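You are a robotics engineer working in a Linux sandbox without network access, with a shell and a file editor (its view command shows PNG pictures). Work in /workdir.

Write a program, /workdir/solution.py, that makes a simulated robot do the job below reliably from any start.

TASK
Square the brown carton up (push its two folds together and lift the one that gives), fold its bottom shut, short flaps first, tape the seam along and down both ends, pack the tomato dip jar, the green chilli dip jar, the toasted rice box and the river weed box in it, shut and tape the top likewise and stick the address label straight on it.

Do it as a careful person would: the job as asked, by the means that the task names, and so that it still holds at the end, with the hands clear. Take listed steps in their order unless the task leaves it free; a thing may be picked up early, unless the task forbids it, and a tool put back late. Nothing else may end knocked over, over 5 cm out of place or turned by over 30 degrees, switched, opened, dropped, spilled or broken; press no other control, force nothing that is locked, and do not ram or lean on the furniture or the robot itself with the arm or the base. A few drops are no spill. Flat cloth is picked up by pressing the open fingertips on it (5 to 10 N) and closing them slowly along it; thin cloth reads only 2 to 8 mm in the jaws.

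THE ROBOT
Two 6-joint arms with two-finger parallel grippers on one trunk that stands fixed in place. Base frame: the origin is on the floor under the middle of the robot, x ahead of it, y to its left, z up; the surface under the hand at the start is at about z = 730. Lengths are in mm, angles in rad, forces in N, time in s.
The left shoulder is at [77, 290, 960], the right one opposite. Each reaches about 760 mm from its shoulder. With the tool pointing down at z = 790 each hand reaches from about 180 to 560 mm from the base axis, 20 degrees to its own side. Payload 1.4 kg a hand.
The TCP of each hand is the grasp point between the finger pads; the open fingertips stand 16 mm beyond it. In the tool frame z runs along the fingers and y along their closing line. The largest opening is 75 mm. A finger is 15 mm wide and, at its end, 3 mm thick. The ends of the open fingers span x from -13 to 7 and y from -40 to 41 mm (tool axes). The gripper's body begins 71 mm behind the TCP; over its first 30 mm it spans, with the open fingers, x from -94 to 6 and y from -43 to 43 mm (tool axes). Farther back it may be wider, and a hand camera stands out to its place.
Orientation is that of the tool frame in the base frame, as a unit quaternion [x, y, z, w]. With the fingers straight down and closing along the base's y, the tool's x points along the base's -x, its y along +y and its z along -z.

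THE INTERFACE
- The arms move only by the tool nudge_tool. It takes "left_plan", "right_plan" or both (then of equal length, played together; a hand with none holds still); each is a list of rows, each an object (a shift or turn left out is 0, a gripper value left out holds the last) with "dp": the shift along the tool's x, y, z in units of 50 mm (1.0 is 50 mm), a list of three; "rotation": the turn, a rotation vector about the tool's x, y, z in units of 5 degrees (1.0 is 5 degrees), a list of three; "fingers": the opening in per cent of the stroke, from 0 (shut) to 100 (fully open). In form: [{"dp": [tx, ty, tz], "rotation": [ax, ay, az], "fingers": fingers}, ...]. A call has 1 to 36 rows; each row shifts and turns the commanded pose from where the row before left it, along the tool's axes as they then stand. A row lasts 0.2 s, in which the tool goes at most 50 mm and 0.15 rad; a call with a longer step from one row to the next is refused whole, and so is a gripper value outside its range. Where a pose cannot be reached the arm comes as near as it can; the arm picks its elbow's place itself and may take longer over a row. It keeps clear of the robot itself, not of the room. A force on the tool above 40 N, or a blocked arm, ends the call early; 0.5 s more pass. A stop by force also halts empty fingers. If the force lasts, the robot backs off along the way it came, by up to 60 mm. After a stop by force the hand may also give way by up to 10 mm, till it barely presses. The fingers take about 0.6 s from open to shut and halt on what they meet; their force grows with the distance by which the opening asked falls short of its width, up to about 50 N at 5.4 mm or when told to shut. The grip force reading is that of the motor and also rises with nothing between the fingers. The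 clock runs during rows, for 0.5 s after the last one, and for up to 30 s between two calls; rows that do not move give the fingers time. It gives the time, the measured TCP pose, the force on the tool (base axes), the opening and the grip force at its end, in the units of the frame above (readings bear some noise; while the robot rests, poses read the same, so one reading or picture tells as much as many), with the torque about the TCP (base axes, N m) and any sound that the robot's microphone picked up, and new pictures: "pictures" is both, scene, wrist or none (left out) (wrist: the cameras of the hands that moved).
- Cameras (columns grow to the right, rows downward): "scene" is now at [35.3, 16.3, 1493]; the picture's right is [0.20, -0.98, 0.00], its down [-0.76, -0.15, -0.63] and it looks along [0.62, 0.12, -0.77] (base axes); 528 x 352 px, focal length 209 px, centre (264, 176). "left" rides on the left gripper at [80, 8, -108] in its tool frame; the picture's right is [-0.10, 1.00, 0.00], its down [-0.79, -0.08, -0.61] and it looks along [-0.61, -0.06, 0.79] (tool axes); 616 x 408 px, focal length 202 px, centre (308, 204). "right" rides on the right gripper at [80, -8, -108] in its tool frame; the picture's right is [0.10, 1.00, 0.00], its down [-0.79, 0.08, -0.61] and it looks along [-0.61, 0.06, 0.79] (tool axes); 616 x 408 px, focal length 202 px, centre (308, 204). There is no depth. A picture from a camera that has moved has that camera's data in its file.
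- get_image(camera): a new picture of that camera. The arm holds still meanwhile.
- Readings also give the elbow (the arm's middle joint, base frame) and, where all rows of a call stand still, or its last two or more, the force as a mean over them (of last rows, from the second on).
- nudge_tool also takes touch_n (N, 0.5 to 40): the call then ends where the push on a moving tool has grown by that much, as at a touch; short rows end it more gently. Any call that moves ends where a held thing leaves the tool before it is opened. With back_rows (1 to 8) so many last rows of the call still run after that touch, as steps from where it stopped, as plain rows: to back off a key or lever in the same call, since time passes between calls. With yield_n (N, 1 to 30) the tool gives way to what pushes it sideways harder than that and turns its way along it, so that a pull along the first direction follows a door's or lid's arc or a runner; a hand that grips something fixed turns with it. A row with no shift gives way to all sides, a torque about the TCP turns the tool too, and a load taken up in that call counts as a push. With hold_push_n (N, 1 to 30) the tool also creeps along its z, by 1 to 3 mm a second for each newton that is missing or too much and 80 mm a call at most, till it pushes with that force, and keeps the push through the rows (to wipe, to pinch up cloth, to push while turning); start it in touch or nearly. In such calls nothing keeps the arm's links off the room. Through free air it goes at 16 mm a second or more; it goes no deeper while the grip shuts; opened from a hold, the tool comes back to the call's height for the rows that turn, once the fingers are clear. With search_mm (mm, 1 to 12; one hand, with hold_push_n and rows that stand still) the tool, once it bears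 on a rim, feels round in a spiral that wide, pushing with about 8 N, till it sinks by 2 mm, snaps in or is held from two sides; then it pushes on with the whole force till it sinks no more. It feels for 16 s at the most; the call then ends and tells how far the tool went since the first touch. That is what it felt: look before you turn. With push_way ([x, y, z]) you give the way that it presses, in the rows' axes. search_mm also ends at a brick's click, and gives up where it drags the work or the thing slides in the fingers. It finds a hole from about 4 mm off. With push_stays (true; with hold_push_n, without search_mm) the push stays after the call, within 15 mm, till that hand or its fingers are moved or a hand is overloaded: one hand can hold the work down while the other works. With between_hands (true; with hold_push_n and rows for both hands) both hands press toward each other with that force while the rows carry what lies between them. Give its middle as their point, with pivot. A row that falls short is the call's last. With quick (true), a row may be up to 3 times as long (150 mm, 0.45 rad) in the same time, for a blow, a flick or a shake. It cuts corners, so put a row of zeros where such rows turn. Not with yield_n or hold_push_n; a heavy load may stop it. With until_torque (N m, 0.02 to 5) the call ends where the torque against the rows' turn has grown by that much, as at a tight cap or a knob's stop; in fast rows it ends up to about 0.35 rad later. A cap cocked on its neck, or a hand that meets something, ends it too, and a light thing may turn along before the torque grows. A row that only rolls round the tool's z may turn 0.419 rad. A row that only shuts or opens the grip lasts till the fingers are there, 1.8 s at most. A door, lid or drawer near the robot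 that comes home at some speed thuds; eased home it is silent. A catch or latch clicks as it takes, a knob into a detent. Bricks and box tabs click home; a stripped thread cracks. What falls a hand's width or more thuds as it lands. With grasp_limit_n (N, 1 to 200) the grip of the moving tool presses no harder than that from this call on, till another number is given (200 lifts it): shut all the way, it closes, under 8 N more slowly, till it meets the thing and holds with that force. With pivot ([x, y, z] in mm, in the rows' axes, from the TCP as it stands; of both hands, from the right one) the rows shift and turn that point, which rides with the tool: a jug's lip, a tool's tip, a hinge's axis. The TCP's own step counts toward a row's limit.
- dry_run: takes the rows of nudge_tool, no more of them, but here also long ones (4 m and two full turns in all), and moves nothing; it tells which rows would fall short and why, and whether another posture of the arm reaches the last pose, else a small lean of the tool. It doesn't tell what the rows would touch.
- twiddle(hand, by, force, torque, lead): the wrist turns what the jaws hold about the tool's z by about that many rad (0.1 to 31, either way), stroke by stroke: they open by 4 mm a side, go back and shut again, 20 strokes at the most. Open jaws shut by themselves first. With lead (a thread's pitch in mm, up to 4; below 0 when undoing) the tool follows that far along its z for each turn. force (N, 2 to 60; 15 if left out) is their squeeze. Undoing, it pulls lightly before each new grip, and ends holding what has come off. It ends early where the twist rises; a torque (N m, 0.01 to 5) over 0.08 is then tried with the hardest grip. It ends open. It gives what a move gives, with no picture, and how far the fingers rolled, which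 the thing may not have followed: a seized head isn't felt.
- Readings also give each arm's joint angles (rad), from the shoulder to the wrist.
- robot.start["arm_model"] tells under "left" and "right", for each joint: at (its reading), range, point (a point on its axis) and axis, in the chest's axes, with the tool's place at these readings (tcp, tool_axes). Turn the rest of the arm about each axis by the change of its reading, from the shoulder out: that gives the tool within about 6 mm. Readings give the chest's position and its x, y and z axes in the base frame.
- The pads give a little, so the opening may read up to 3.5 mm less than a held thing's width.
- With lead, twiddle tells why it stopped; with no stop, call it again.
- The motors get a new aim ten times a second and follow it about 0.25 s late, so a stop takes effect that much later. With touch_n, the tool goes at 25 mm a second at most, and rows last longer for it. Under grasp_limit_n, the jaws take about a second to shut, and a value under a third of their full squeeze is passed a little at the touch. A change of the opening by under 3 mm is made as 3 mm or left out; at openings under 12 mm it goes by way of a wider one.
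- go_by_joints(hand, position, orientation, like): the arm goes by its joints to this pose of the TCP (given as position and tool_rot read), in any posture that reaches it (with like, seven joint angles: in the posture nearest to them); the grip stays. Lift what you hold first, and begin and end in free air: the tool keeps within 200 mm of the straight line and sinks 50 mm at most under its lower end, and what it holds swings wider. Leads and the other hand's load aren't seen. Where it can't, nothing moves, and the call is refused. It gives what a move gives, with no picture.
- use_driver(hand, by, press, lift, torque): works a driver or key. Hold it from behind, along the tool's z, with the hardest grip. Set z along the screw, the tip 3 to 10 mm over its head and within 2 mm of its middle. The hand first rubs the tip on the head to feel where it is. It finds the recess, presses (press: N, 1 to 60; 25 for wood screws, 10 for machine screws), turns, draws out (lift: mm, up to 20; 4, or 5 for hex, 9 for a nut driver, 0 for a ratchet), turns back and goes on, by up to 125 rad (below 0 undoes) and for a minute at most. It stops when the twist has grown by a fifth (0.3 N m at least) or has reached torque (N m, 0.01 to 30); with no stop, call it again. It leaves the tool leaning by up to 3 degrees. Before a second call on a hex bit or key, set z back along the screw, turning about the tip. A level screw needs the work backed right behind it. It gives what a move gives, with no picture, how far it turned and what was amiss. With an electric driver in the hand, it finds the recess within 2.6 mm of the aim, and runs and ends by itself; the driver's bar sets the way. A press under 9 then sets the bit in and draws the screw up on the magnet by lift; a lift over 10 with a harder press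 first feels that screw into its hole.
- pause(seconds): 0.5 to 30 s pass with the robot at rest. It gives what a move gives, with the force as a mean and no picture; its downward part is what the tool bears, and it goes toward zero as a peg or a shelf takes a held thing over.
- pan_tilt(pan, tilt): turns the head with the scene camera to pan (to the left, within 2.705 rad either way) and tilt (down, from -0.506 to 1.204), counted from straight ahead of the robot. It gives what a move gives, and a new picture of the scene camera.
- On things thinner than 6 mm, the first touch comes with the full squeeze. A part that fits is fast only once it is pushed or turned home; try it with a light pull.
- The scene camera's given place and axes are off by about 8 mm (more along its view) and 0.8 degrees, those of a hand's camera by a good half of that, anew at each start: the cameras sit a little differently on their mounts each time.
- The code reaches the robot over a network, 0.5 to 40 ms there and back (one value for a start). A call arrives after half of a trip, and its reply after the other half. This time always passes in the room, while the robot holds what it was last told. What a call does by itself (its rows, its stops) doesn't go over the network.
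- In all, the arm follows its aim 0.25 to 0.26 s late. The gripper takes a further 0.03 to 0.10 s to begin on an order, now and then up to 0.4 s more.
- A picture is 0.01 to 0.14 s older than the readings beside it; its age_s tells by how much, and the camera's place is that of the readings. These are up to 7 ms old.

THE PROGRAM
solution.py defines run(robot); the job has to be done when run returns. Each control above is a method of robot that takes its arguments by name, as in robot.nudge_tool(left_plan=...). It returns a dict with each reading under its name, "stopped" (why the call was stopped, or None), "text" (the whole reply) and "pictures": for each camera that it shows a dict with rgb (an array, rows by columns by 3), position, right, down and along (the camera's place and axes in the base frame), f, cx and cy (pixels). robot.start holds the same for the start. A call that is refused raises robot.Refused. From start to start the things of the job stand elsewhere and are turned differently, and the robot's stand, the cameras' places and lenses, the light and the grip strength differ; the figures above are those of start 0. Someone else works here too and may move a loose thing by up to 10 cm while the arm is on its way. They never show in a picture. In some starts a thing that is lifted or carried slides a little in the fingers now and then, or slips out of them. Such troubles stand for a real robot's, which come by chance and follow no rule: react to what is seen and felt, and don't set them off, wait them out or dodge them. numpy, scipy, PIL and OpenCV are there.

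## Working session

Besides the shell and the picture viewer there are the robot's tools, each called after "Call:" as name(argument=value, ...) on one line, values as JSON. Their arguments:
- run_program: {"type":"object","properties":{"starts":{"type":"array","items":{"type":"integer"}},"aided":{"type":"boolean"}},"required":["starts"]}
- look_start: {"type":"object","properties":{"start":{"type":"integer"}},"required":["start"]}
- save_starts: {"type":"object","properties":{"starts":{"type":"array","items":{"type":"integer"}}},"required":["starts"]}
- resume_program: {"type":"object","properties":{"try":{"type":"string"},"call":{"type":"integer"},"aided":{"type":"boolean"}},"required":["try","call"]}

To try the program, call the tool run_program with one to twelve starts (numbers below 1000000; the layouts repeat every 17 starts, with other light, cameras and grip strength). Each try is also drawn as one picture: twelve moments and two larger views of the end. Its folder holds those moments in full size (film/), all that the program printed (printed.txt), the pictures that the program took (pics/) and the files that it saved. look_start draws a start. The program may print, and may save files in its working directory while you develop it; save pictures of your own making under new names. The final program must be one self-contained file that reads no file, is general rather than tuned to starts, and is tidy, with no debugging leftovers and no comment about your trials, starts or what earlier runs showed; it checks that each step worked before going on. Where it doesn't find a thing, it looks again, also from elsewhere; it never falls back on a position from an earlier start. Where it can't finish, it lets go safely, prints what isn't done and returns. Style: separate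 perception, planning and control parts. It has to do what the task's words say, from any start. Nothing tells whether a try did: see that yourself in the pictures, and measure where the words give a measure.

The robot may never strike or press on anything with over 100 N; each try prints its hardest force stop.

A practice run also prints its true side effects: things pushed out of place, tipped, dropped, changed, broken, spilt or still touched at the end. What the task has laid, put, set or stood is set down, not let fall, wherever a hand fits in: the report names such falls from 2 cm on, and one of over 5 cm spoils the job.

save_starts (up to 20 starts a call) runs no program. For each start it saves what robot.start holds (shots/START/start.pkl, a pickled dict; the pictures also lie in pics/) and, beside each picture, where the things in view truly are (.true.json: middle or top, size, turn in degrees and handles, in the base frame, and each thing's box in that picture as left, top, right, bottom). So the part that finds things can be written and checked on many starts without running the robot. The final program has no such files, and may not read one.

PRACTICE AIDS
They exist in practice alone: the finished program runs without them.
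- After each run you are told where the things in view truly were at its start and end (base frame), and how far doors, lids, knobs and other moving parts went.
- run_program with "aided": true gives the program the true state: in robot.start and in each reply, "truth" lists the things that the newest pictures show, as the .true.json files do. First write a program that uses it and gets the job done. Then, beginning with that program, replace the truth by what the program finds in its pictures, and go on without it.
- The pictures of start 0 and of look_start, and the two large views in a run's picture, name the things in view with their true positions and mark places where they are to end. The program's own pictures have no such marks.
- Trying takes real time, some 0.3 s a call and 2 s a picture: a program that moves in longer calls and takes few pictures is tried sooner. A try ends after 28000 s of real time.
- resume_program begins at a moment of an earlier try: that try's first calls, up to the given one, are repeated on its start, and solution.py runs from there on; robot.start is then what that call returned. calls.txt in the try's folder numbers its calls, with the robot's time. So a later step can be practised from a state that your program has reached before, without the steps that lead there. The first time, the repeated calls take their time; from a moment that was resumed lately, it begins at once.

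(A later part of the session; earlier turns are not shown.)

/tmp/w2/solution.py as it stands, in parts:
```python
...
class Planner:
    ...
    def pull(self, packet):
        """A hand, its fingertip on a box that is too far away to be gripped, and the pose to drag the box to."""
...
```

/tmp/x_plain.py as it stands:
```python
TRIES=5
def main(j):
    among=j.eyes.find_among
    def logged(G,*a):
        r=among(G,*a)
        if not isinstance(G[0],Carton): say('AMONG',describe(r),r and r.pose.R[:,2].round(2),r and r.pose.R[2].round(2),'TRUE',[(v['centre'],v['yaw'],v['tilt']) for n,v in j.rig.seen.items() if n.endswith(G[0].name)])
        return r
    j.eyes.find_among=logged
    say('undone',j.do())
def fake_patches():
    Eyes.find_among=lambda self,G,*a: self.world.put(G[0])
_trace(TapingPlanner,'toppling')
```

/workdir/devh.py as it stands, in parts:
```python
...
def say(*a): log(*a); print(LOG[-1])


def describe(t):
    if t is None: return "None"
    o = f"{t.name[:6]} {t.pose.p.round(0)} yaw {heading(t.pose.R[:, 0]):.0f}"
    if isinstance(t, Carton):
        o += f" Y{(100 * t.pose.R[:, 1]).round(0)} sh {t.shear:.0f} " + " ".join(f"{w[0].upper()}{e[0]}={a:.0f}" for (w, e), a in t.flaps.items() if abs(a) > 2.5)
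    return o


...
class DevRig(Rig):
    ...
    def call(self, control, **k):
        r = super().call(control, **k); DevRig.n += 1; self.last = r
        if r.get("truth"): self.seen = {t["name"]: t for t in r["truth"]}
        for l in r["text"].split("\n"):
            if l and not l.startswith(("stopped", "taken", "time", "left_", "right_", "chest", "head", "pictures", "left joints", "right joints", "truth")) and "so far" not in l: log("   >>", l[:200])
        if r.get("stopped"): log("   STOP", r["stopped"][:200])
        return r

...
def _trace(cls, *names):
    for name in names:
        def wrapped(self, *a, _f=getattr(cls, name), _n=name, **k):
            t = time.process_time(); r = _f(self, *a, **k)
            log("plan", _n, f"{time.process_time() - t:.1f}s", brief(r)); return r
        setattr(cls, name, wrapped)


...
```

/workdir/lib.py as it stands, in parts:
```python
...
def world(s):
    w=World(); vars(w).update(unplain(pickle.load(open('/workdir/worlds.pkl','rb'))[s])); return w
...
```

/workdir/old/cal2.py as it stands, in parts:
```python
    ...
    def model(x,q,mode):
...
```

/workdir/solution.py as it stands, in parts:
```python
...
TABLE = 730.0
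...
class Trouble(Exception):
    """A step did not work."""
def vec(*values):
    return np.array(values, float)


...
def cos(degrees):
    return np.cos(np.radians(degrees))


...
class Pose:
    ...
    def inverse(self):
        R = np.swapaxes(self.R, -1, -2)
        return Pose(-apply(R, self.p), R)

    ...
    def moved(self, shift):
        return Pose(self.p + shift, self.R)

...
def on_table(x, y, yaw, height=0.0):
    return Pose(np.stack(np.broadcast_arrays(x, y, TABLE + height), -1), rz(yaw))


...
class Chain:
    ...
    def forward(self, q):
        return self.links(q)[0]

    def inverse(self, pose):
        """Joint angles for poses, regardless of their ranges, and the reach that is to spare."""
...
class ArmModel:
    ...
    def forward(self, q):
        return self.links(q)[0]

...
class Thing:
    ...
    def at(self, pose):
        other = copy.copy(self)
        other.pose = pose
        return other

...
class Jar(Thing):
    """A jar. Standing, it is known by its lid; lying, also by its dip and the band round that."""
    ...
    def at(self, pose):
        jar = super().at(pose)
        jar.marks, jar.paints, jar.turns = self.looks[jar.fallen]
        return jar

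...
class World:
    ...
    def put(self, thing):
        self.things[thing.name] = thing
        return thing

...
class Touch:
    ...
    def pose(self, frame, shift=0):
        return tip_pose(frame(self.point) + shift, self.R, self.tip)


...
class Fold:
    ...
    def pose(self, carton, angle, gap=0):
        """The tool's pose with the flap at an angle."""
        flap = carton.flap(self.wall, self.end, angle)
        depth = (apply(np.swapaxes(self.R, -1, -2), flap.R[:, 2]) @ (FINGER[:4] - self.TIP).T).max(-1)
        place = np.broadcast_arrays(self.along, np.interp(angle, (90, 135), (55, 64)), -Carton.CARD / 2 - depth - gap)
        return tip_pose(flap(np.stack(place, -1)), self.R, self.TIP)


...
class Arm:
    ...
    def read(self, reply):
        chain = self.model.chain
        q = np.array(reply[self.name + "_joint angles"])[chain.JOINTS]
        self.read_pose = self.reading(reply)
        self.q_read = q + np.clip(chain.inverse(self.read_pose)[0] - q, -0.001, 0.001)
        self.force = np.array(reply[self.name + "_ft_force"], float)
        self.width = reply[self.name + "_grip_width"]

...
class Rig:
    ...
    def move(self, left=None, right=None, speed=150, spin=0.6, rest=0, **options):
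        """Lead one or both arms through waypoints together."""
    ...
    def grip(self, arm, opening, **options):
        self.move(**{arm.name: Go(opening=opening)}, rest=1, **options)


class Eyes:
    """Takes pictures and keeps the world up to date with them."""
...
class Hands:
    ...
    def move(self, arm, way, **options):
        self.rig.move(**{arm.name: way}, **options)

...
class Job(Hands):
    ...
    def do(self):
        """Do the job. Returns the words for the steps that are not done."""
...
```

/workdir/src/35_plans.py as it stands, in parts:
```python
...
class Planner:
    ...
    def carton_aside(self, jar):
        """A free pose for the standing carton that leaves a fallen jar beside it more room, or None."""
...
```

```bash
cd /workdir && export OMP_NUM_THREADS=1 OPENBLAS_NUM_THREADS=1 && cat > x.py <<'E'
TRIES=8
GUN1=(81,83,85,88,0); GUN2=(82,84,87,90,3); JAR_DROP=(86,89,91,92,82,84,1,3)
def main(j):
    todo={'tape gun':j.S in GUN1+GUN2,'green chilli dip jar':j.S in JAR_DROP}; move=j.move
    def dropping(arm,way,**o):
        caller=sys._getframe(2).f_code.co_name
        if arm.holds and todo.get(arm.holds[0].name) and o.get('speed')==100 and isinstance(way,list) and (caller=='put_in' or caller=='tape' and (j.world.packed or j.S in GUN1)):
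            t=arm.holds[0]; P=arm.model.forward(np.array([g.to for g in way]))*arm.holds[1].pose.inverse()
            ok=np.nonzero(P.R[:,2,2]<cos(50+j.S%3*18) if t.name=='tape gun' else P.p[:,2]>TABLE+100)[0]
            if len(ok):
                todo[t.name]=False; move(arm,way[:ok[0]+1],**o); say('DROP',t.name,P.p[ok[0]].round(0),P.R[ok[0],2,2].round(2))
                j.rig.grip(arm,t.GIRTH+24); j.rig.call('pause',seconds=2); raise Trouble('dropped on purpose')
        return move(arm,way,**o)
    j.move=dropping
    among=j.eyes.find_among
    def logged(G,*a):
        r=among(G,*a)
        if not isinstance(G[0],Carton): say('AMONG',describe(r),r and r.pose.R[:,2].round(2),r and r.pose.R[2].round(2),'TRUE',[(v['centre'],v['yaw'],v['tilt']) for n,v in j.rig.seen.items() if n.endswith(G[0].name)])
        return r
    j.eyes.find_among=logged
    say('undone',j.do())
def fake_patches():
    def among(self,G,*a):
        if isinstance(G[0],Carton): return self.world.put(G[0])
        k=sys._getframe(3).f_code.co_name!='topple_gun'; t=G[k]
        if isinstance(t,Jar): return self.world.put(t.at(on_table(470,70,-120+90)*Jar.LYING))
        return self.world.put(t.at(t.pose.moved(vec(690,-400,0)-t.pose.p*(1,1,0))) if k else t)
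    Eyes.find_among=among; globals()['TRIES']=4
_trace(TapingPlanner,'toppling')
E
cat src/*.py devh.py x.py > solution.py; (timeout 280 python fake.py 0 3 > /tmp/f1.txt 2>&1 & timeout 280 python fake.py 1 2 > /tmp/f2.txt 2>&1; wait); cut -c1-200 /tmp/f1.txt /tmp/f2.txt; for s in 0 1 3; do echo; grep -E "DROP|!!|AMONG|plan (pulls|carton_aside|toppling|lay_h|gun_haul)" /tmp/fk/log$s.txt | cut -c1-170; done; grep -A1 -B1 "low way" /tmp/fk/log1.txt | grep "low way" | sed -n 3,12p | cut -c1-150
```

```text
0 50s ok calls 714
3 74s ok calls 886
1 49s ok calls 731
2 62s ok calls 733

[157] DROP tape gun [ 576. -471.  838.] 0.63
[159] !! tape1 Trouble('dropped on purpose') tape:3423 go:2711 dropping:3902
[173] AMONG tape g [ 690. -400.  818.] yaw 107 [-1.  -0.3  0. ] [-0.8 -0.6  0. ] TRUE []
[173] plan toppling 0.0s <Arm object at 0x7f07c1de60d0> Touch([  8.9 -14.4  56. ] z[ 74.  38. -56.] x[-11.  89.  45.]) [-28.7  -8.8   0. ] [ 0.  0. -0.] [23.9  7.3 12. ] 
[183] AMONG tape g [ 749. -382.  730.] yaw 107 [0. 0. 1.] [0. 0. 1.] TRUE []
[183] plan pulls 0.4s -6.030542655240256 <Arm object at 0x7f07c1de60d0> Touch([57.4 25.8 57. ] z[ 84.  46. -30.] x[-48.  88.   1.]) <[ 629. -302.  730.] x[-29.  96.   0.]
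[183] plan pulls 0.4s -6.030542655240256 <Arm object at 0x7f07c1de60d0> Touch([57.4 25.8 57. ] z[ 84.  46. -30.] x[-48.  88.   1.]) <[ 629. -302.  730.] x[-29.  96.   0.]
[206] plan gun_haul 1.9s Touch([38. 10. 57.] z[ 43.  25. -87.] x[-75. -43. -50.]) <[ 454. -472.  730.] x[-29.  96.   0.] z[  0.   0. 100.]>

[346] DROP green chilli dip jar [375.  40. 843.] 1.0
[348] !! chilli Trouble('dropped on purpose') pack:3514 put_in:3536 go:2711 dropping:3902
[362] AMONG green  [470.  70. 757.] yaw -30 [-0.5 -0.9 -0.1] [ 0.   1.  -0.1] TRUE []
[374] plan lay_handier 0.1s None
[374] plan carton_aside 0.0s <[ 525. -210.  780.] x[ 64. -77.   0.] z[-77. -64.   0.]>

[125] plan pulls 0.1s -2.738716184207546 <Arm object at 0x7f07c1de6e90> Touch([-2.3 -5.5 40. ] z[   0.    0. -100.] x[-33. -94.   0.]) <[ 372. -506.  730.] x[ -7. 100.   
[125] plan pulls 0.1s -2.738716184207546 <Arm object at 0x7f07c1de6e90> Touch([-2.3 -5.5 40. ] z[   0.    0. -100.] x[-33. -94.   0.]) <[ 372. -506.  730.] x[ -7. 100.   
[396] DROP green chilli dip jar [363.  -8. 844.] 1.0
[398] !! chilli Trouble('dropped on purpose') pack:3514 put_in:3536 go:2711 dropping:3902
[412] AMONG green  [470.  70. 757.] yaw -30 [-0.5 -0.9 -0.1] [ 0.   1.  -0.1] TRUE []
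[436] plan lay_handier 0.1s None
[436] plan carton_aside 0.0s <[ 525. -210.  780.] x[ 64. -77.   0.] z[-77. -64.   0.]>
[623] DROP tape gun [ 562. -460.  827.] 0.64
[625] !! tape2 Trouble('dropped on purpose') tape:3423 go:2711 dropping:3902
[639] AMONG tape g [ 690. -400.  818.] yaw 89 [-1.  0.  0.] [-0.8 -0.6  0. ] TRUE []
[639] plan toppling 0.0s <Arm object at 0x7f07c1de6e90> Touch([  8.9 -14.4  56. ] z[ 81.  39. -43.] x[ 21. -89. -40.]) [-30.    0.3   0. ] [ 0. -0. -0.] [25.  -0.3 12. ] 
[649] AMONG tape g [ 752. -401.  730.] yaw 89 [0. 0. 1.] [0. 0. 1.] TRUE []
[649] plan pulls 0.2s -6.118880517060563 <Arm object at 0x7f07c1de6e90> Touch([53.8 29.4 57. ] z[ 70.  45. -56.] x[-43.  88.  18.]) <[ 632. -301.  730.] x[  1. 100.   0.]
[649] plan pulls 0.2s -6.118880517060563 <Arm object at 0x7f07c1de6e90> Touch([53.8 29.4 57. ] z[ 70.  45. -56.] x[-43.  88.  18.]) <[ 632. -301.  730.] x[  1. 100.   0.]
[675] plan gun_haul 1.6s Touch([38. 10. 57.] z[ 50.   0. -87.] x[-87.   0. -50.]) <[ 532. -391.  730.] x[  1. 100.   0.] z[  0.   0. 100.]>
[105] low way 4622 0.2s [ 355 -475   66] [ 362 -425   66] [ 360 -375   66] [ 354 -327   66] [ 354 -327   66]
[180] low way 4352 0.3s [ 517 -520   57] [ 497 -522   57] [ 491 -523   57] [ 491 -523   57] [ 501 -555   57] [ 507 -577   57]
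[191] low way 2291 0.2s [ 515 -555   91] [ 548 -492  179] [ 605 -412  237] [ 638 -297  288] [ 630 -293  310] [ 623 -290  325]
[206] low way 4534 0.4s [ 623 -289  322] [ 620 -286  313] [ 619 -285  310]
[267] low way 2259 0.3s [371  57 308] [477 -20 361] [ 575 -306  284] [ 420 -620  139] [ 466 -601   90] [ 495 -584   57]
[314] low way 3280 0.2s [362  68 118] [380  40 186] [396  15 231] [410 -10 263] [434 -47 263] [449 -73 263]
[333] low way 4698 0.2s [383 137  92] [373 126  92] [366 118  92] [361 113  92] [357 108  92]
[345] low way 3484 0.2s [359  98 107] [366  68 144] [378  18 199] [391 -43 263] [400 -82 263] [ 407 -108  263]
[368] low way 4474 0.9s [522 110  80] [529  75 147] [600 -72 238] [ 633 -294  340] [ 564 -349  155] [ 474 -358   61]
[392] low way 3210 0.2s [439  16  61] [439  16  74] [439  16  84] [439  16  93] [421  27  93] [409  35  93]
```

```bash
cd /workdir && cat src/*.py devh.py x.py > solution.py && python -c "import ast;ast.parse(open('solution.py').read())" && rm -rf /tmp/src_126 && cp -r src /tmp/src_126
```

```text
(no output)
```

Call:
run_program(starts=[81,82,83,84,85,86,87,88,89,90,91,92], aided=true)

```text
start 81: the program ran to its end; ended at 1566 s after 1169 calls; force stops 0; side effects: none; picture: runs/126_start81/film.png
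truly, at the start (base frame, mm): tomato dip jar middle [510.0, 81.0, 763.0], turned -78.0 degrees; brown carton inside top [530.0, -128.0, 808.0], turned -127.0 degrees; green chilli dip jar middle [425.0, 62.0, 763.0], turned -164.0 degrees; toasted rice box middle [575.0, 175.0, 750.0], turned -55.0 degrees; river weed box middle [416.0, 166.0, 747.0], turned -154.0 degrees; address label middle [732.0, 130.0, 805.0], turned -88.0 degrees; brown carton back bottom flap middle [405.0, -222.0, 741.0], turned to 0.0 degrees (shut 90.0, open 0.0); brown carton right bottom flap middle [390.0, -248.0, 734.0], turned to -0.0 degrees (shut 90.0, open 0.0); black die middle [516.0, 440.0, 742.0], turned -90.0 degrees; brown carton front bottom flap middle [494.0, -101.0, 732.0], turned to 0.0 degrees (shut 90.0, open 0.0); brown carton back wall middle [474.0, -273.0, 741.0], turned to 178.0 degrees (shut 90.0, open 0.0); brass die middle [516.0, 360.0, 742.0], turned -90.0 degrees; brown carton left bottom flap middle [516.0, -79.0, 738.0], turned to 0.0 degrees (shut 90.0, open 0.0); copper die middle [516.0, 280.0, 742.0], turned -90.0 degrees; brown carton left wall middle [582.0, -129.0, 738.0], turned to 2.0 degrees (shut 90.0, open 0.0); brown carton back top flap middle [544.0, -325.0, 741.0], turned to 0.0 degrees (shut 90.0, open 0.0)
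truly, at the end (base frame, mm): brown carton middle [556.0, -93.0, 780.0], turned -51.0 degrees; address label middle [518.0, -125.0, 830.0], turned -141.0 degrees; black die middle [516.0, 440.0, 742.0], turned -90.0 degrees; brass die middle [516.0, 360.0, 742.0], turned -90.0 degrees; copper die middle [516.0, 280.0, 742.0], turned -90.0 degrees
truly, parts that move: brown carton back bottom flap turns from 90 (shut) to 0 (open) degrees: 0 at the start, -26.5 to 90.3 on the way, 90 at the end; brown carton right bottom flap turns from 90 (shut) to 0 (open) degrees: -0 at the start, -0 to 146 on the way, 89.7 at the end; brown carton front bottom flap turns from 90 (shut) to 0 (open) degrees: 0 at the start, -1.8 to 90.3 on the way, 90 at the end; brown carton back wall turns from 90 (shut) to 0 (open) degrees: 178 at the start, 45 to 178 on the way, 90.8 at the end; brown carton left bottom flap turns from 90 (shut) to 0 (open) degrees: 0 at the start, 0 to 101.6 on the way, 89.7 at the end; brown carton left wall turns from 90 (shut) to 0 (open) degrees: 2 at the start, 2 to 135 on the way, 89.2 at the end; brown carton back top flap turns from 90 (shut) to 0 (open) degrees: 0 at the start, -0.7 to 90.3 on the way, 89.9 at the end; brown carton left top flap turns from 90 (shut) to 0 (open) degrees: 0 at the start, 0 to 102.6 on the way, 89.9 at the end
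[371] DROP tape gun [ 578. -427.  836.] 0.64
Trouble with the step 'tape its bottom': dropped on purpose
[388] AMONG tape g [ 663. -423.  730.] yaw 120 [-0.  0.  1.] [-0. -0.  1.] TRUE []
[1169] undone []
calls 1169

start 82: the program ran to its end; ended at 1789 s after 1351 calls; force stops 0; side effects: none; picture: runs/126_start82/film.png
truly, at the start (base frame, mm): tomato dip jar middle [422.0, 52.0, 763.0], turned 105.0 degrees; brown carton inside top [573.0, -68.0, 808.0], turned -177.0 degrees; green chilli dip jar middle [386.0, 187.0, 763.0], turned -35.0 degrees; toasted rice box middle [510.0, 74.0, 750.0], turned -90.0 degrees; river weed box middle [500.0, 178.0, 747.0], turned 92.0 degrees; address label middle [660.0, 124.0, 805.0], turned -90.0 degrees; brown carton right wall middle [396.0, -121.0, 734.0], turned to 2.0 degrees (shut 90.0, open 0.0); brown carton back wall middle [426.0, -119.0, 741.0], turned to 178.0 degrees (shut 90.0, open 0.0); brown carton right bottom flap middle [391.0, -39.0, 734.0], turned to -0.0 degrees (shut 90.0, open 0.0); brown carton back bottom flap middle [421.0, -33.0, 741.0], turned to 0.0 degrees (shut 90.0, open 0.0); brown carton right top flap middle [401.0, -203.0, 734.0], turned to -0.0 degrees (shut 90.0, open 0.0); brown carton back top flap middle [431.0, -206.0, 741.0], turned to 0.0 degrees (shut 90.0, open 0.0); black die middle [466.0, 440.0, 742.0], turned -90.0 degrees; brown carton front bottom flap middle [571.0, -24.0, 732.0], turned to 0.0 degrees (shut 90.0, open 0.0); brass die middle [466.0, 360.0, 742.0], turned -90.0 degrees; brown carton left wall middle [606.0, -109.0, 738.0], turned to 2.0 degrees (shut 90.0, open 0.0)
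truly, at the end (base frame, mm): brown carton middle [543.0, -82.0, 780.0], turned -48.0 degrees; tomato dip jar middle [466.0, -48.0, 770.0], turned -50.0 degrees; address label middle [517.0, -121.0, 830.0], turned -136.0 degrees; black die middle [466.0, 440.0, 742.0], turned -90.0 degrees; brass die middle [466.0, 360.0, 742.0], turned -90.0 degrees; copper die middle [466.0, 280.0, 742.0], turned -90.0 degrees; wing nut middle [561.0, 440.0, 740.0], turned -90.0 degrees; wing nut middle [561.0, 365.0, 740.0], turned -90.0 degrees; noodle press base middle [518.0, 630.0, 818.0], turned -90.0 degrees; hand wheel middle [561.0, 280.0, 737.0], turned -90.0 degrees
truly, parts that move: brown carton right wall turns from 90 (shut) to 0 (open) degrees: 2 at the start, 2 to 135 on the way, 88.6 at the end; brown carton back wall turns from 90 (shut) to 0 (open) degrees: 178 at the start, 45 to 178 on the way, 91.4 at the end; brown carton right bottom flap turns from 90 (shut) to 0 (open) degrees: -0 at the start, -0.2 to 148.7 on the way, 89.7 at the end; brown carton back bottom flap turns from 90 (shut) to 0 (open) degrees: 0 at the start, -27.1 to 90.3 on the way, 90 at the end; brown carton right top flap turns from 90 (shut) to 0 (open) degrees: -0 at the start, -3.2 to 146.5 on the way, 89.9 at the end; brown carton back top flap turns from 90 (shut) to 0 (open) degrees: 0 at the start, -6.9 to 90.3 on the way, 89.8 at the end; brown carton front bottom flap turns from 90 (shut) to 0 (open) degrees: 0 at the start, -2.1 to 90.3 on the way, 90 at the end; brown carton left wall turns from 90 (shut) to 0 (open) degrees: 2 at the start, 2 to 135 on the way, 88.6 at the end
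Trouble with the step 'fold its bottom': a move ended early: stopped in row 15 (left hand): the arm was blocked; the commanded pose is now the measured one
[681] DROP green chilli dip jar [426.  63. 830.] 0.94
Trouble with the step 'pack the green chilli dip jar': dropped on purpose
[699] AMONG green  [438.  73. 730.] yaw -46 [0. 0. 1.] [ 0. -0.  1.] TRUE [([440.0, 74.0, 763.0], -81.0, 0)]
[987] DROP tape gun [ 621. -395.  912.] 0.37
Trouble with the step 'tape its top': dropped on purpose
[1004] AMONG tape g [ 713. -393.  730.] yaw 100 [-0. -0.  1.] [ 0. -0.  1.] TRUE []
[1351] undone []
calls 1351

start 83: the program ran to its end; ended at 954 s after 686 calls; force stops 0; side effects: ct gun on the floor; picture: runs/126_start83/film.png
truly, at the start (base frame, mm): brown carton middle [477.0, -26.0, 732.0], turned -79.0 degrees; tomato dip jar middle [382.0, 130.0, 763.0], turned 93.0 degrees; brown carton inside top [436.0, -34.0, 808.0], turned -79.0 degrees; green chilli dip jar middle [363.0, 212.0, 763.0], turned -86.0 degrees; toasted rice box middle [481.0, 161.0, 750.0], turned -149.0 degrees; river weed box middle [275.0, 273.0, 747.0], turned -158.0 degrees; address label middle [641.0, 170.0, 805.0], turned -91.0 degrees; brown carton left bottom flap middle [390.0, -12.0, 738.0], turned to 0.0 degrees (shut 90.0, open 0.0); brown carton front bottom flap middle [392.0, -42.0, 732.0], turned to 0.0 degrees (shut 90.0, open 0.0); copper die middle [416.0, 330.0, 742.0], turned -90.0 degrees; brown carton back bottom flap middle [420.0, -189.0, 741.0], turned to 0.0 degrees (shut 90.0, open 0.0); brown carton left wall middle [471.0, 4.0, 738.0], turned to 2.0 degrees (shut 90.0, open 0.0); brass die middle [416.0, 410.0, 742.0], turned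 -90.0 degrees; hand wheel middle [511.0, 330.0, 737.0], turned -90.0 degrees; brown carton back wall middle [505.0, -173.0, 741.0], turned to 178.0 degrees (shut 90.0, open 0.0); wing nut middle [511.0, 415.0, 740.0], turned -90.0 degrees
truly, at the end (base frame, mm): brown carton middle [428.0, -179.0, 854.0], turned -51.0 degrees; tomato dip jar middle [308.0, 173.0, 763.0], turned 93.0 degrees; brown carton inside top [488.0, -130.0, 896.0], turned -51.0 degrees; green chilli dip jar middle [363.0, 212.0, 763.0], turned -86.0 degrees; toasted rice box middle [472.0, 215.0, 750.0], turned -118.0 degrees; river weed box middle [275.0, 273.0, 747.0], turned -158.0 degrees; address label middle [641.0, 170.0, 805.0], turned -91.0 degrees; brass die middle [416.0, 410.0, 742.0], turned -90.0 degrees; black die middle [416.0, 490.0, 742.0], turned -90.0 degrees; copper die middle [416.0, 330.0, 742.0], turned -90.0 degrees; wing nut middle [511.0, 415.0, 740.0], turned -90.0 degrees; wing nut middle [511.0, 490.0, 740.0], turned -90.0 degrees; hand wheel middle [511.0, 330.0, 737.0], turned -90.0 degrees; noodle press base middle [468.0, 680.0, 818.0], turned -90.0 degrees; press spindle middle [621.0, 370.0, 780.0], turned -90.0 degrees
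truly, parts that move: brown carton left bottom flap turns from 90 (shut) to 0 (open) degrees: 0 at the start, 0 to 102.6 on the way, 86.8 at the end; brown carton front bottom flap turns from 90 (shut) to 0 (open) degrees: 0 at the start, -2.7 to 90.3 on the way, 48.4 at the end; brown carton back bottom flap turns from 90 (shut) to 0 (open) degrees: 0 at the start, -25.4 to 90.3 on the way, 45.2 at the end; brown carton left wall turns from 90 (shut) to 0 (open) degrees: 2 at the start, 2 to 135 on the way, 89.9 at the end; brown carton back wall turns from 90 (shut) to 0 (open) degrees: 178 at the start, 45 to 178 on the way, 90.1 at the end; brown carton left top flap turns from 90 (shut) to 0 (open) degrees: 0 at the start, -0.9 to 0 on the way, -0.8 at the end; brown carton back top flap turns from 90 (shut) to 0 (open) degrees: 0 at the start, -0.2 to 2.1 on the way, 1.3 at the end; brown carton front top flap turns from 90 (shut) to 0 (open) degrees: 0 at the start, -2.2 to 9.9 on the way, -0.3 at the end
[408] DROP tape gun [ 639. -312.  967.] 0.05
Trouble with the step 'tape its bottom': dropped on purpose
[425] AMONG None None None TRUE []
Trouble in getting clear: the tape gun was not found
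Trouble with the step 'tape its bottom': the tape gun was not found
[485] AMONG None None None TRUE []
Trouble in getting clear: the tape gun was not found
Trouble with the step 'tape its bottom': the tape gun was not found
[521] AMONG None None None TRUE []
Trouble in getting clear: the tape gun was not found
Trouble with the step 'tape its bottom': the tape gun was not found
[556] AMONG None None None TRUE []
Trouble in getting clear: the tape gun was not found
Trouble with the step 'tape its bottom': the tape gun was not found
[593] AMONG None None None TRUE []
Trouble in getting clear: the tape gun was not found
Trouble with the step 'tape its bottom': the tape gun was not found
[628] AMONG None None None TRUE []
Trouble in getting clear: the tape gun was not found
Trouble with the step 'tape its bottom': the tape gun was not found
[664] AMONG None None None TRUE []
Trouble in getting clear: the tape gun was not found
[686] !! tape1 Trouble('the tape gun was not found') tape:3420 ready_gun:3409 haul_gun:3382 approach:2778 locate:2746
calls 686

start 84: the program ran to its end; ended at 668 s after 428 calls; force stops 0; side effects: ct tomato on the floor; picture: runs/126_start84/film.png
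truly, at the start (base frame, mm): brown carton middle [408.0, -150.0, 732.0], turned -17.0 degrees; tomato dip jar middle [337.0, 76.0, 763.0], turned -86.0 degrees; brown carton inside top [396.0, -190.0, 808.0], turned -17.0 degrees; green chilli dip jar middle [309.0, 157.0, 763.0], turned -64.0 degrees; toasted rice box middle [473.0, 57.0, 750.0], turned -95.0 degrees; river weed box middle [435.0, 154.0, 747.0], turned -101.0 degrees; address label middle [611.0, 111.0, 805.0], turned -91.0 degrees; brown carton left wall middle [379.0, -141.0, 738.0], turned to 2.0 degrees (shut 90.0, open 0.0); brown carton left bottom flap middle [356.0, -220.0, 738.0], turned to 0.0 degrees (shut 90.0, open 0.0); black die middle [416.0, 440.0, 742.0], turned -90.0 degrees; brown carton front bottom flap middle [383.0, -232.0, 732.0], turned to 0.0 degrees (shut 90.0, open 0.0); brown carton left top flap middle [403.0, -62.0, 738.0], turned to 0.0 degrees (shut 90.0, open 0.0); brass die middle [416.0, 360.0, 742.0], turned -90.0 degrees; brown carton front top flap middle [433.0, -67.0, 732.0], turned to 0.0 degrees (shut 90.0, open 0.0); copper die middle [416.0, 280.0, 742.0], turned -90.0 degrees; wing nut middle [511.0, 440.0, 740.0], turned -90.0 degrees
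truly, at the end (base frame, mm): brown carton middle [410.0, -152.0, 732.0], turned -17.0 degrees; brown carton inside top [398.0, -192.0, 808.0], turned -17.0 degrees; green chilli dip jar middle [309.0, 157.0, 763.0], turned -64.0 degrees; toasted rice box middle [473.0, 57.0, 750.0], turned -95.0 degrees; river weed box middle [435.0, 154.0, 747.0], turned -101.0 degrees; address label middle [611.0, 111.0, 805.0], turned -91.0 degrees; black die middle [416.0, 440.0, 742.0], turned -90.0 degrees; brass die middle [416.0, 360.0, 742.0], turned -90.0 degrees; copper die middle [416.0, 280.0, 742.0], turned -90.0 degrees; wing nut middle [511.0, 440.0, 740.0], turned -90.0 degrees; wing nut middle [511.0, 365.0, 740.0], turned -90.0 degrees; noodle press base middle [468.0, 630.0, 818.0], turned -90.0 degrees; hand wheel middle [511.0, 280.0, 737.0], turned -90.0 degrees
truly, parts that move: brown carton left wall turns from 90 (shut) to 0 (open) degrees: 2 at the start, 2 to 2 on the way, 2 at the end; brown carton left bottom flap turns from 90 (shut) to 0 (open) degrees: 0 at the start, 0 to 0 on the way, 0 at the end; brown carton front bottom flap turns from 90 (shut) to 0 (open) degrees: 0 at the start, 0 to 0 on the way, 0 at the end; brown carton left top flap turns from 90 (shut) to 0 (open) degrees: 0 at the start, 0 to 0.4 on the way, 0.4 at the end; brown carton front top flap turns from 90 (shut) to 0 (open) degrees: 0 at the start, 0 to 0 on the way, -0 at the end; brown carton back wall turns from 90 (shut) to 0 (open) degrees: 178 at the start, 178 to 178 on the way, 178 at the end; brown carton back bottom flap turns from 90 (shut) to 0 (open) degrees: 0 at the start, 0 to 0 on the way, 0 at the end; brown carton right bottom flap turns from 90 (shut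) to 0 (open) degrees: -0 at the start, -0 to -0 on the way, -0 at the end
Trouble with the step 'square the carton up': a move ended early: stopped in row 9 (right hand): the held thing left the tool; the commanded pose is now the measured one
[85] AMONG None None None TRUE []
Trouble in getting clear: the tomato dip jar was not found
Trouble with the step 'square the carton up': the tomato dip jar was not found
[136] AMONG None None None TRUE []
Trouble in getting clear: the tomato dip jar was not found
Trouble with the step 'square the carton up': the tomato dip jar was not found
[186] AMONG None None None TRUE []
Trouble in getting clear: the tomato dip jar was not found
Trouble with the step 'square the carton up': the tomato dip jar was not found
[237] AMONG None None None TRUE []
Trouble in getting clear: the tomato dip jar was not found
Trouble with the step 'square the carton up': the tomato dip jar was not found
[288] AMONG None None None TRUE []
Trouble in getting clear: the tomato dip jar was not found
Trouble with the step 'square the carton up': the tomato dip jar was not found
[340] AMONG None None None TRUE []
Trouble in getting clear: the tomato dip jar was not found
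Trouble with the step 'square the carton up': the tomato dip jar was not found
[391] AMONG None None None TRUE []
Trouble in getting clear: the tomato dip jar was not found
[428] !! square Trouble('the tomato dip jar was not found') square_up:3028 make_room:3004 clear:2937 <genexpr>:2937 carry:2986 fetch:2980 approach:2778 locate:2746
calls 428

start 85: the program ran to its end; ended at 2223 s after 1673 calls; force stops 0; side effects: none; picture: runs/126_start85/film.png
truly, at the start (base frame, mm): tomato dip jar middle [304.0, 63.0, 763.0], turned -94.0 degrees; brown carton inside top [417.0, -109.0, 808.0], turned -115.0 degrees; green chilli dip jar middle [357.0, 173.0, 763.0], turned 62.0 degrees; toasted rice box middle [507.0, 48.0, 750.0], turned -45.0 degrees; river weed box middle [459.0, 160.0, 747.0], turned -69.0 degrees; address label middle [656.0, 137.0, 805.0], turned -94.0 degrees; brown carton front bottom flap middle [377.0, -90.0, 732.0], turned to 0.0 degrees (shut 90.0, open 0.0); brown carton left bottom flap middle [393.0, -64.0, 738.0], turned to 0.0 degrees (shut 90.0, open 0.0); brown carton back bottom flap middle [313.0, -225.0, 741.0], turned to 0.0 degrees (shut 90.0, open 0.0); brown carton left wall middle [468.0, -100.0, 738.0], turned to 2.0 degrees (shut 90.0, open 0.0); brown carton back wall middle [391.0, -262.0, 741.0], turned to 178.0 degrees (shut 90.0, open 0.0); copper die middle [416.0, 280.0, 742.0], turned -90.0 degrees; brown carton left top flap middle [542.0, -135.0, 738.0], turned to 0.0 degrees (shut 90.0, open 0.0); brown carton front top flap middle [533.0, -164.0, 732.0], turned to 0.0 degrees (shut 90.0, open 0.0); brown carton back top flap middle [468.0, -299.0, 741.0], turned to 0.0 degrees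 (shut 90.0, open 0.0); brass die middle [416.0, 360.0, 742.0], turned -90.0 degrees
truly, at the end (base frame, mm): brown carton middle [556.0, -90.0, 780.0], turned -50.0 degrees; tomato dip jar middle [485.0, -55.0, 770.0], turned 94.0 degrees; address label middle [518.0, -126.0, 830.0], turned -140.0 degrees; black die middle [416.0, 440.0, 742.0], turned -90.0 degrees; brass die middle [416.0, 360.0, 742.0], turned -90.0 degrees; copper die middle [416.0, 280.0, 742.0], turned -90.0 degrees; wing nut middle [511.0, 440.0, 740.0], turned -90.0 degrees; wing nut middle [511.0, 365.0, 740.0], turned -90.0 degrees; noodle press base middle [468.0, 630.0, 818.0], turned -90.0 degrees; hand wheel middle [511.0, 280.0, 737.0], turned -90.0 degrees
truly, parts that move: brown carton front bottom flap turns from 90 (shut) to 0 (open) degrees: 0 at the start, -2.2 to 90.3 on the way, 90 at the end; brown carton left bottom flap turns from 90 (shut) to 0 (open) degrees: 0 at the start, 0 to 105.7 on the way, 89.7 at the end; brown carton back bottom flap turns from 90 (shut) to 0 (open) degrees: 0 at the start, -22.4 to 90.3 on the way, 90 at the end; brown carton left wall turns from 90 (shut) to 0 (open) degrees: 2 at the start, 2 to 135 on the way, 89.1 at the end; brown carton back wall turns from 90 (shut) to 0 (open) degrees: 178 at the start, 45 to 178 on the way, 90.9 at the end; brown carton left top flap turns from 90 (shut) to 0 (open) degrees: 0 at the start, -1.4 to 100.5 on the way, 89.8 at the end; brown carton front top flap turns from 90 (shut) to 0 (open) degrees: 0 at the start, -7 to 90.3 on the way, 90.2 at the end; brown carton back top flap turns from 90 (shut) to 0 (open) degrees: 0 at the start, -0.3 to 90.3 on the way, 90 at the end
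[345] DROP tape gun [ 608. -395.  921.] 0.32
Trouble with the step 'tape its bottom': dropped on purpose
[362] AMONG tape g [ 689. -391.  778.] yaw 129 [-0.8 -0.6 -0. ] [ 0.4 -0.9 -0. ] TRUE []
[376] AMONG None None None TRUE []
Trouble with the step 'tape its bottom': the tape gun was not found
[399] AMONG None None None TRUE []
Trouble in getting clear: the tape gun was not found
Trouble with the step 'tape its bottom': no way was found to steady the carton
[559] AMONG tape g [ 503. -416.  730.] yaw 58 [-0.  0.  1.] [-0. -0.  1.] TRUE []
Trouble with the step 'tape its bottom': the roller left its way
Trouble with the step 'tape its bottom': the roller left its way
Trouble with the step 'tape its bottom': the roller left its way
[1673] undone []
calls 1673

start 86: the program ran to its end; ended at 1781 s after 1285 calls; force stops 1, the hardest at 40 N; side effects: none; picture: runs/126_start86/film.png
truly, at the start (base frame, mm): brown carton middle [456.0, -158.0, 732.0], turned -71.0 degrees; tomato dip jar middle [393.0, 34.0, 763.0], turned -55.0 degrees; brown carton inside top [416.0, -172.0, 808.0], turned -71.0 degrees; green chilli dip jar middle [379.0, 140.0, 763.0], turned -137.0 degrees; toasted rice box middle [542.0, 31.0, 750.0], turned -97.0 degrees; river weed box middle [504.0, 117.0, 747.0], turned -79.0 degrees; address label middle [646.0, 74.0, 805.0], turned -97.0 degrees; brown carton left bottom flap middle [368.0, -156.0, 738.0], turned to 0.0 degrees (shut 90.0, open 0.0); brown carton front bottom flap middle [375.0, -186.0, 732.0], turned to 0.0 degrees (shut 90.0, open 0.0); brown carton left wall middle [446.0, -129.0, 738.0], turned to 2.0 degrees (shut 90.0, open 0.0); brown carton back bottom flap middle [424.0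, -328.0, 741.0], turned to 0.0 degrees (shut 90.0, open 0.0); brown carton left top flap middle [524.0, -102.0, 738.0], turned to 0.0 degrees (shut 90.0, open 0.0); brown carton back wall middle [505.0, -299.0, 741.0], turned to 178.0 degrees (shut 90.0, open 0.0); black die middle [466.0, 390.0, 742.0], turned -90.0 degrees; brown carton front top flap middle [538.0, -129.0, 732.0], turned to 0.0 degrees (shut 90.0, open 0.0); brass die middle [466.0, 310.0, 742.0], turned -90.0 degrees
truly, at the end (base frame, mm): brown carton middle [548.0, -83.0, 780.0], turned -48.0 degrees; address label middle [512.0, -116.0, 830.0], turned -139.0 degrees; black die middle [466.0, 390.0, 742.0], turned -90.0 degrees; brass die middle [466.0, 310.0, 742.0], turned -90.0 degrees; copper die middle [466.0, 230.0, 742.0], turned -90.0 degrees; noodle press base middle [518.0, 580.0, 818.0], turned -90.0 degrees; wing nut middle [561.0, 390.0, 740.0], turned -90.0 degrees; wing nut middle [561.0, 315.0, 740.0], turned -90.0 degrees
truly, parts that move: brown carton left bottom flap turns from 90 (shut) to 0 (open) degrees: 0 at the start, 0 to 102.9 on the way, 89.7 at the end; brown carton front bottom flap turns from 90 (shut) to 0 (open) degrees: 0 at the start, -1.9 to 90.3 on the way, 90 at the end; brown carton left wall turns from 90 (shut) to 0 (open) degrees: 2 at the start, 2 to 135 on the way, 88.5 at the end; brown carton back bottom flap turns from 90 (shut) to 0 (open) degrees: 0 at the start, -26.2 to 90.3 on the way, 90 at the end; brown carton left top flap turns from 90 (shut) to 0 (open) degrees: 0 at the start, -0.5 to 102.6 on the way, 89.8 at the end; brown carton back wall turns from 90 (shut) to 0 (open) degrees: 178 at the start, 45 to 178 on the way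, 91.5 at the end; brown carton front top flap turns from 90 (shut) to 0 (open) degrees: 0 at the start, -13.4 to 90.3 on the way, 90.1 at the end; brown carton back top flap turns from 90 (shut) to 0 (open) degrees: 0 at the start, -1 to 90.3 on the way, 89.9 at the end
Trouble with the step 'square the carton up': a move ended early: stopped in row 4 (left hand): the force on the tool passed its limit at 40 N (the readings are from after the stop); the commanded pose is now the measured one
[619] DROP green chilli dip jar [361. -21. 834.] 0.99
Trouble with the step 'pack the green chilli dip jar': dropped on purpose
[637] AMONG green  [409.   4. 757.] yaw 110 [ 0.9  0.3 -0.1] [ 0.   1.  -0.1] TRUE [([434.0, 12.0, 756.0], 112.0, 90)]
Trouble with the step 'fold its top': a move ended early: stopped in row 15 (left hand): the arm was blocked (hand on something outside); the commanded pose is now the measured one
[1285] undone []
calls 1285

start 87: the program ran to its end; ended at 1774 s after 1290 calls; force stops 0; side effects: none; picture: runs/126_start87/film.png
truly, at the start (base frame, mm): tomato dip jar middle [557.0, 136.0, 763.0], turned 172.0 degrees; brown carton inside top [375.0, -54.0, 808.0], turned -134.0 degrees; green chilli dip jar middle [502.0, 207.0, 763.0], turned -170.0 degrees; toasted rice box middle [480.0, 70.0, 750.0], turned 54.0 degrees; river weed box middle [588.0, 36.0, 747.0], turned -48.0 degrees; address label middle [672.0, -19.0, 805.0], turned -135.0 degrees; brown carton back wall middle [300.0, -191.0, 741.0], turned to 178.0 degrees (shut 90.0, open 0.0); brown carton back bottom flap middle [239.0, -130.0, 741.0], turned to 0.0 degrees (shut 90.0, open 0.0); brown carton front bottom flap middle [344.0, -23.0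, 732.0], turned to 0.0 degrees (shut 90.0, open 0.0); brown carton back top flap middle [362.0, -251.0, 741.0], turned to 0.0 degrees (shut 90.0, open 0.0); brown carton left wall middle [427.0, -62.0, 738.0], turned to 2.0 degrees (shut 90.0, open 0.0); brown carton left bottom flap middle [368.0, -5.0, 738.0], turned to 0.0 degrees (shut 90.0, open 0.0); brown carton front top flap middle [467.0, -144.0, 732.0], turned to 0.0 degrees (shut 90.0, open 0.0); brown carton left top flap middle [485.0, -120.0, 738.0], turned to 0.0 degrees (shut 90.0, open 0.0); red tape gun middle [208.0, -339.0, 759.0], turned -38.0 degrees; copper die middle [669.0, 222.0, 742.0], turned -135.0 degrees
truly, at the end (base frame, mm): brown carton middle [545.0, -78.0, 780.0], turned -51.0 degrees; address label middle [508.0, -113.0, 830.0], turned -141.0 degrees; red tape gun middle [209.0, -344.0, 759.0], turned -37.0 degrees; light switch rocker middle [448.0, -660.0, 1193.0], turned to 7.0 degrees (shut -7.0, open 7.0)
truly, parts that move: brown carton back wall turns from 90 (shut) to 0 (open) degrees: 178 at the start, 45 to 178 on the way, 91.5 at the end; brown carton back bottom flap turns from 90 (shut) to 0 (open) degrees: 0 at the start, -12.7 to 90.3 on the way, 90 at the end; brown carton front bottom flap turns from 90 (shut) to 0 (open) degrees: 0 at the start, -2.6 to 90.3 on the way, 90 at the end; brown carton back top flap turns from 90 (shut) to 0 (open) degrees: 0 at the start, -0.6 to 90.3 on the way, 89.8 at the end; brown carton left wall turns from 90 (shut) to 0 (open) degrees: 2 at the start, 2 to 135 on the way, 88.5 at the end; brown carton left bottom flap turns from 90 (shut) to 0 (open) degrees: 0 at the start, 0 to 99.1 on the way, 89.7 at the end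; brown carton front top flap turns from 90 (shut) to 0 (open) degrees: 0 at the start, -8.8 to 90.3 on the way, 90.1 at the end; brown carton left top flap turns from 90 (shut) to 0 (open) degrees: 0 at the start, 0 to 103.6 on the way, 89.8 at the end
Trouble with the step 'square the carton up': a move ended early: stopped in row 1 (left hand): the held thing left the tool; the commanded pose is now the measured one
[135] AMONG river  [583.  37. 730.] yaw 134 [-0. -0.  1.] [ 0. -0.  1.] TRUE [([589.0, 34.0, 747.0], -46.0, 0)]
[966] DROP tape gun [ 557. -237.  962.] 0.53
Trouble with the step 'tape its top': dropped on purpose
[983] AMONG tape g [ 576. -197.  730.] yaw -160 [-0.  0.  1.] [-0.  0.  1.] TRUE []
[1290] undone []
calls 1290

start 88: the program ran to its end; ended at 1757 s after 1294 calls; force stops 0; side effects: none; picture: runs/126_start88/film.png
truly, at the start (base frame, mm): tomato dip jar middle [425.0, 74.0, 763.0], turned -155.0 degrees; brown carton inside top [481.0, -142.0, 808.0], turned -83.0 degrees; green chilli dip jar middle [373.0, 153.0, 763.0], turned 174.0 degrees; toasted rice box middle [674.0, -26.0, 750.0], turned 97.0 degrees; river weed box middle [474.0, 148.0, 747.0], turned -88.0 degrees; address label middle [617.0, 96.0, 805.0], turned -82.0 degrees; brown carton left bottom flap middle [438.0, -117.0, 738.0], turned to 0.0 degrees (shut 90.0, open 0.0); brown carton front bottom flap middle [437.0, -147.0, 732.0], turned to 0.0 degrees (shut 90.0, open 0.0); brown carton back bottom flap middle [455.0, -296.0, 741.0], turned to 0.0 degrees (shut 90.0, open 0.0); copper die middle [466.0, 280.0, 742.0], turned -90.0 degrees; brown carton left wall middle [520.0, -107.0, 738.0], turned to 2.0 degrees (shut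 90.0, open 0.0); brown carton back wall middle [541.0, -286.0, 741.0], turned to 178.0 degrees (shut 90.0, open 0.0); brass die middle [466.0, 360.0, 742.0], turned -90.0 degrees; hand wheel middle [561.0, 280.0, 737.0], turned -90.0 degrees; brown carton left top flap middle [602.0, -97.0, 738.0], turned to 0.0 degrees (shut 90.0, open 0.0); label feeder middle [642.0, 100.0, 767.0], turned -82.0 degrees
truly, at the end (base frame, mm): brown carton middle [553.0, -90.0, 780.0], turned -51.0 degrees; address label middle [518.0, -119.0, 830.0], turned -140.0 degrees; black die middle [466.0, 440.0, 742.0], turned -90.0 degrees; brass die middle [466.0, 360.0, 742.0], turned -90.0 degrees; copper die middle [466.0, 280.0, 742.0], turned -90.0 degrees; wing nut middle [561.0, 440.0, 740.0], turned -90.0 degrees; wing nut middle [561.0, 365.0, 740.0], turned -90.0 degrees; noodle press base middle [518.0, 630.0, 818.0], turned -90.0 degrees; hand wheel middle [561.0, 280.0, 737.0], turned -90.0 degrees
truly, parts that move: brown carton left bottom flap turns from 90 (shut) to 0 (open) degrees: 0 at the start, -0.3 to 100.4 on the way, 89.7 at the end; brown carton front bottom flap turns from 90 (shut) to 0 (open) degrees: 0 at the start, -5.1 to 90.3 on the way, 90 at the end; brown carton back bottom flap turns from 90 (shut) to 0 (open) degrees: 0 at the start, -26.4 to 90.3 on the way, 90 at the end; brown carton left wall turns from 90 (shut) to 0 (open) degrees: 2 at the start, 2 to 135 on the way, 88.6 at the end; brown carton back wall turns from 90 (shut) to 0 (open) degrees: 178 at the start, 45 to 178 on the way, 91.4 at the end; brown carton left top flap turns from 90 (shut) to 0 (open) degrees: 0 at the start, -1.3 to 103.2 on the way, 89.8 at the end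; brown carton front top flap turns from 90 (shut) to 0 (open) degrees: 0 at the start, -9.9 to 90.3 on the way, 90.2 at the end; brown carton back top flap turns from 90 (shut) to 0 (open) degrees: 0 at the start, -1.2 to 90.3 on the way, 89.7 at the end
[447] DROP tape gun [ 612. -388.  920.] 0.32
Trouble with the step 'tape its bottom': dropped on purpose
[464] AMONG tape g [ 712. -325.  730.] yaw 101 [-0. -0.  1.] [ 0. -0.  1.] TRUE []
Trouble with the step 'pack the river weed box': the grip missed the river weed box
[1294] undone []
calls 1294

start 89: the program ran to its end; ended at 1725 s after 1306 calls; force stops 0; side effects: none; picture: runs/126_start89/film.png
truly, at the start (base frame, mm): brown carton middle [504.0, -125.0, 732.0], turned -82.0 degrees; tomato dip jar middle [374.0, 17.0, 763.0], turned -14.0 degrees; brown carton inside top [462.0, -131.0, 808.0], turned -82.0 degrees; green chilli dip jar middle [457.0, 36.0, 763.0], turned -118.0 degrees; toasted rice box middle [697.0, -185.0, 750.0], turned 14.0 degrees; river weed box middle [583.0, 68.0, 747.0], turned -80.0 degrees; address label middle [690.0, 48.0, 805.0], turned -82.0 degrees; brown carton front bottom flap middle [418.0, -138.0, 732.0], turned to 0.0 degrees (shut 90.0, open 0.0); brown carton left bottom flap middle [418.0, -107.0, 738.0], turned to 0.0 degrees (shut 90.0, open 0.0); brown carton back bottom flap middle [440.0, -286.0, 741.0], turned to 0.0 degrees (shut 90.0, open 0.0); brown carton left wall middle [499.0, -95.0, 738.0], turned to 2.0 degrees (shut 90.0, open 0.0); brown carton back wall middle [525.0, -273.0, 741.0], turned to 178.0 degrees (shut 90.0, open 0.0); black die middle [516.0, 390.0, 742.0], turned -90.0 degrees; brown carton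 left top flap middle [581.0, -83.0, 738.0], turned to 0.0 degrees (shut 90.0, open 0.0); brown carton front top flap middle [589.0, -113.0, 732.0], turned to 0.0 degrees (shut 90.0, open 0.0); brown carton back top flap middle [611.0, -261.0, 741.0], turned to 0.0 degrees (shut 90.0, open 0.0)
truly, at the end (base frame, mm): brown carton middle [554.0, -85.0, 780.0], turned -50.0 degrees; address label middle [514.0, -113.0, 830.0], turned -141.0 degrees; black die middle [516.0, 390.0, 742.0], turned -90.0 degrees; brass die middle [516.0, 310.0, 742.0], turned -90.0 degrees; copper die middle [516.0, 230.0, 742.0], turned -90.0 degrees; noodle press base middle [568.0, 580.0, 818.0], turned -90.0 degrees
truly, parts that move: brown carton front bottom flap turns from 90 (shut) to 0 (open) degrees: 0 at the start, -2.3 to 90.3 on the way, 90 at the end; brown carton left bottom flap turns from 90 (shut) to 0 (open) degrees: 0 at the start, 0 to 105.2 on the way, 89.7 at the end; brown carton back bottom flap turns from 90 (shut) to 0 (open) degrees: 0 at the start, -26.5 to 90.3 on the way, 90 at the end; brown carton left wall turns from 90 (shut) to 0 (open) degrees: 2 at the start, 2 to 135 on the way, 89.2 at the end; brown carton back wall turns from 90 (shut) to 0 (open) degrees: 178 at the start, 45 to 178 on the way, 90.8 at the end; brown carton left top flap turns from 90 (shut) to 0 (open) degrees: 0 at the start, 0 to 104.8 on the way, 89.9 at the end; brown carton front top flap turns from 90 (shut) to 0 (open) degrees: 0 at the start, -8.4 to 90.3 on the way, 90.2 at the end; brown carton back top flap turns from 90 (shut) to 0 (open) degrees: 0 at the start, -6.2 to 90.3 on the way, 89.9 at the end
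[711] DROP green chilli dip jar [ 400. -229.  844.] 1.0
Trouble with the step 'pack the green chilli dip jar': dropped on purpose
[729] AMONG green  [ 404. -222.  757.] yaw 102 [ 1.   0.2 -0.1] [-0.   1.  -0.1] TRUE [([429.0, -217.0, 769.0], -53.0, 41)]
[1306] undone []
calls 1306

start 90: the program ran to its end; ended at 1885 s after 1305 calls; force stops 0; side effects: none; picture: runs/126_start90/film.png
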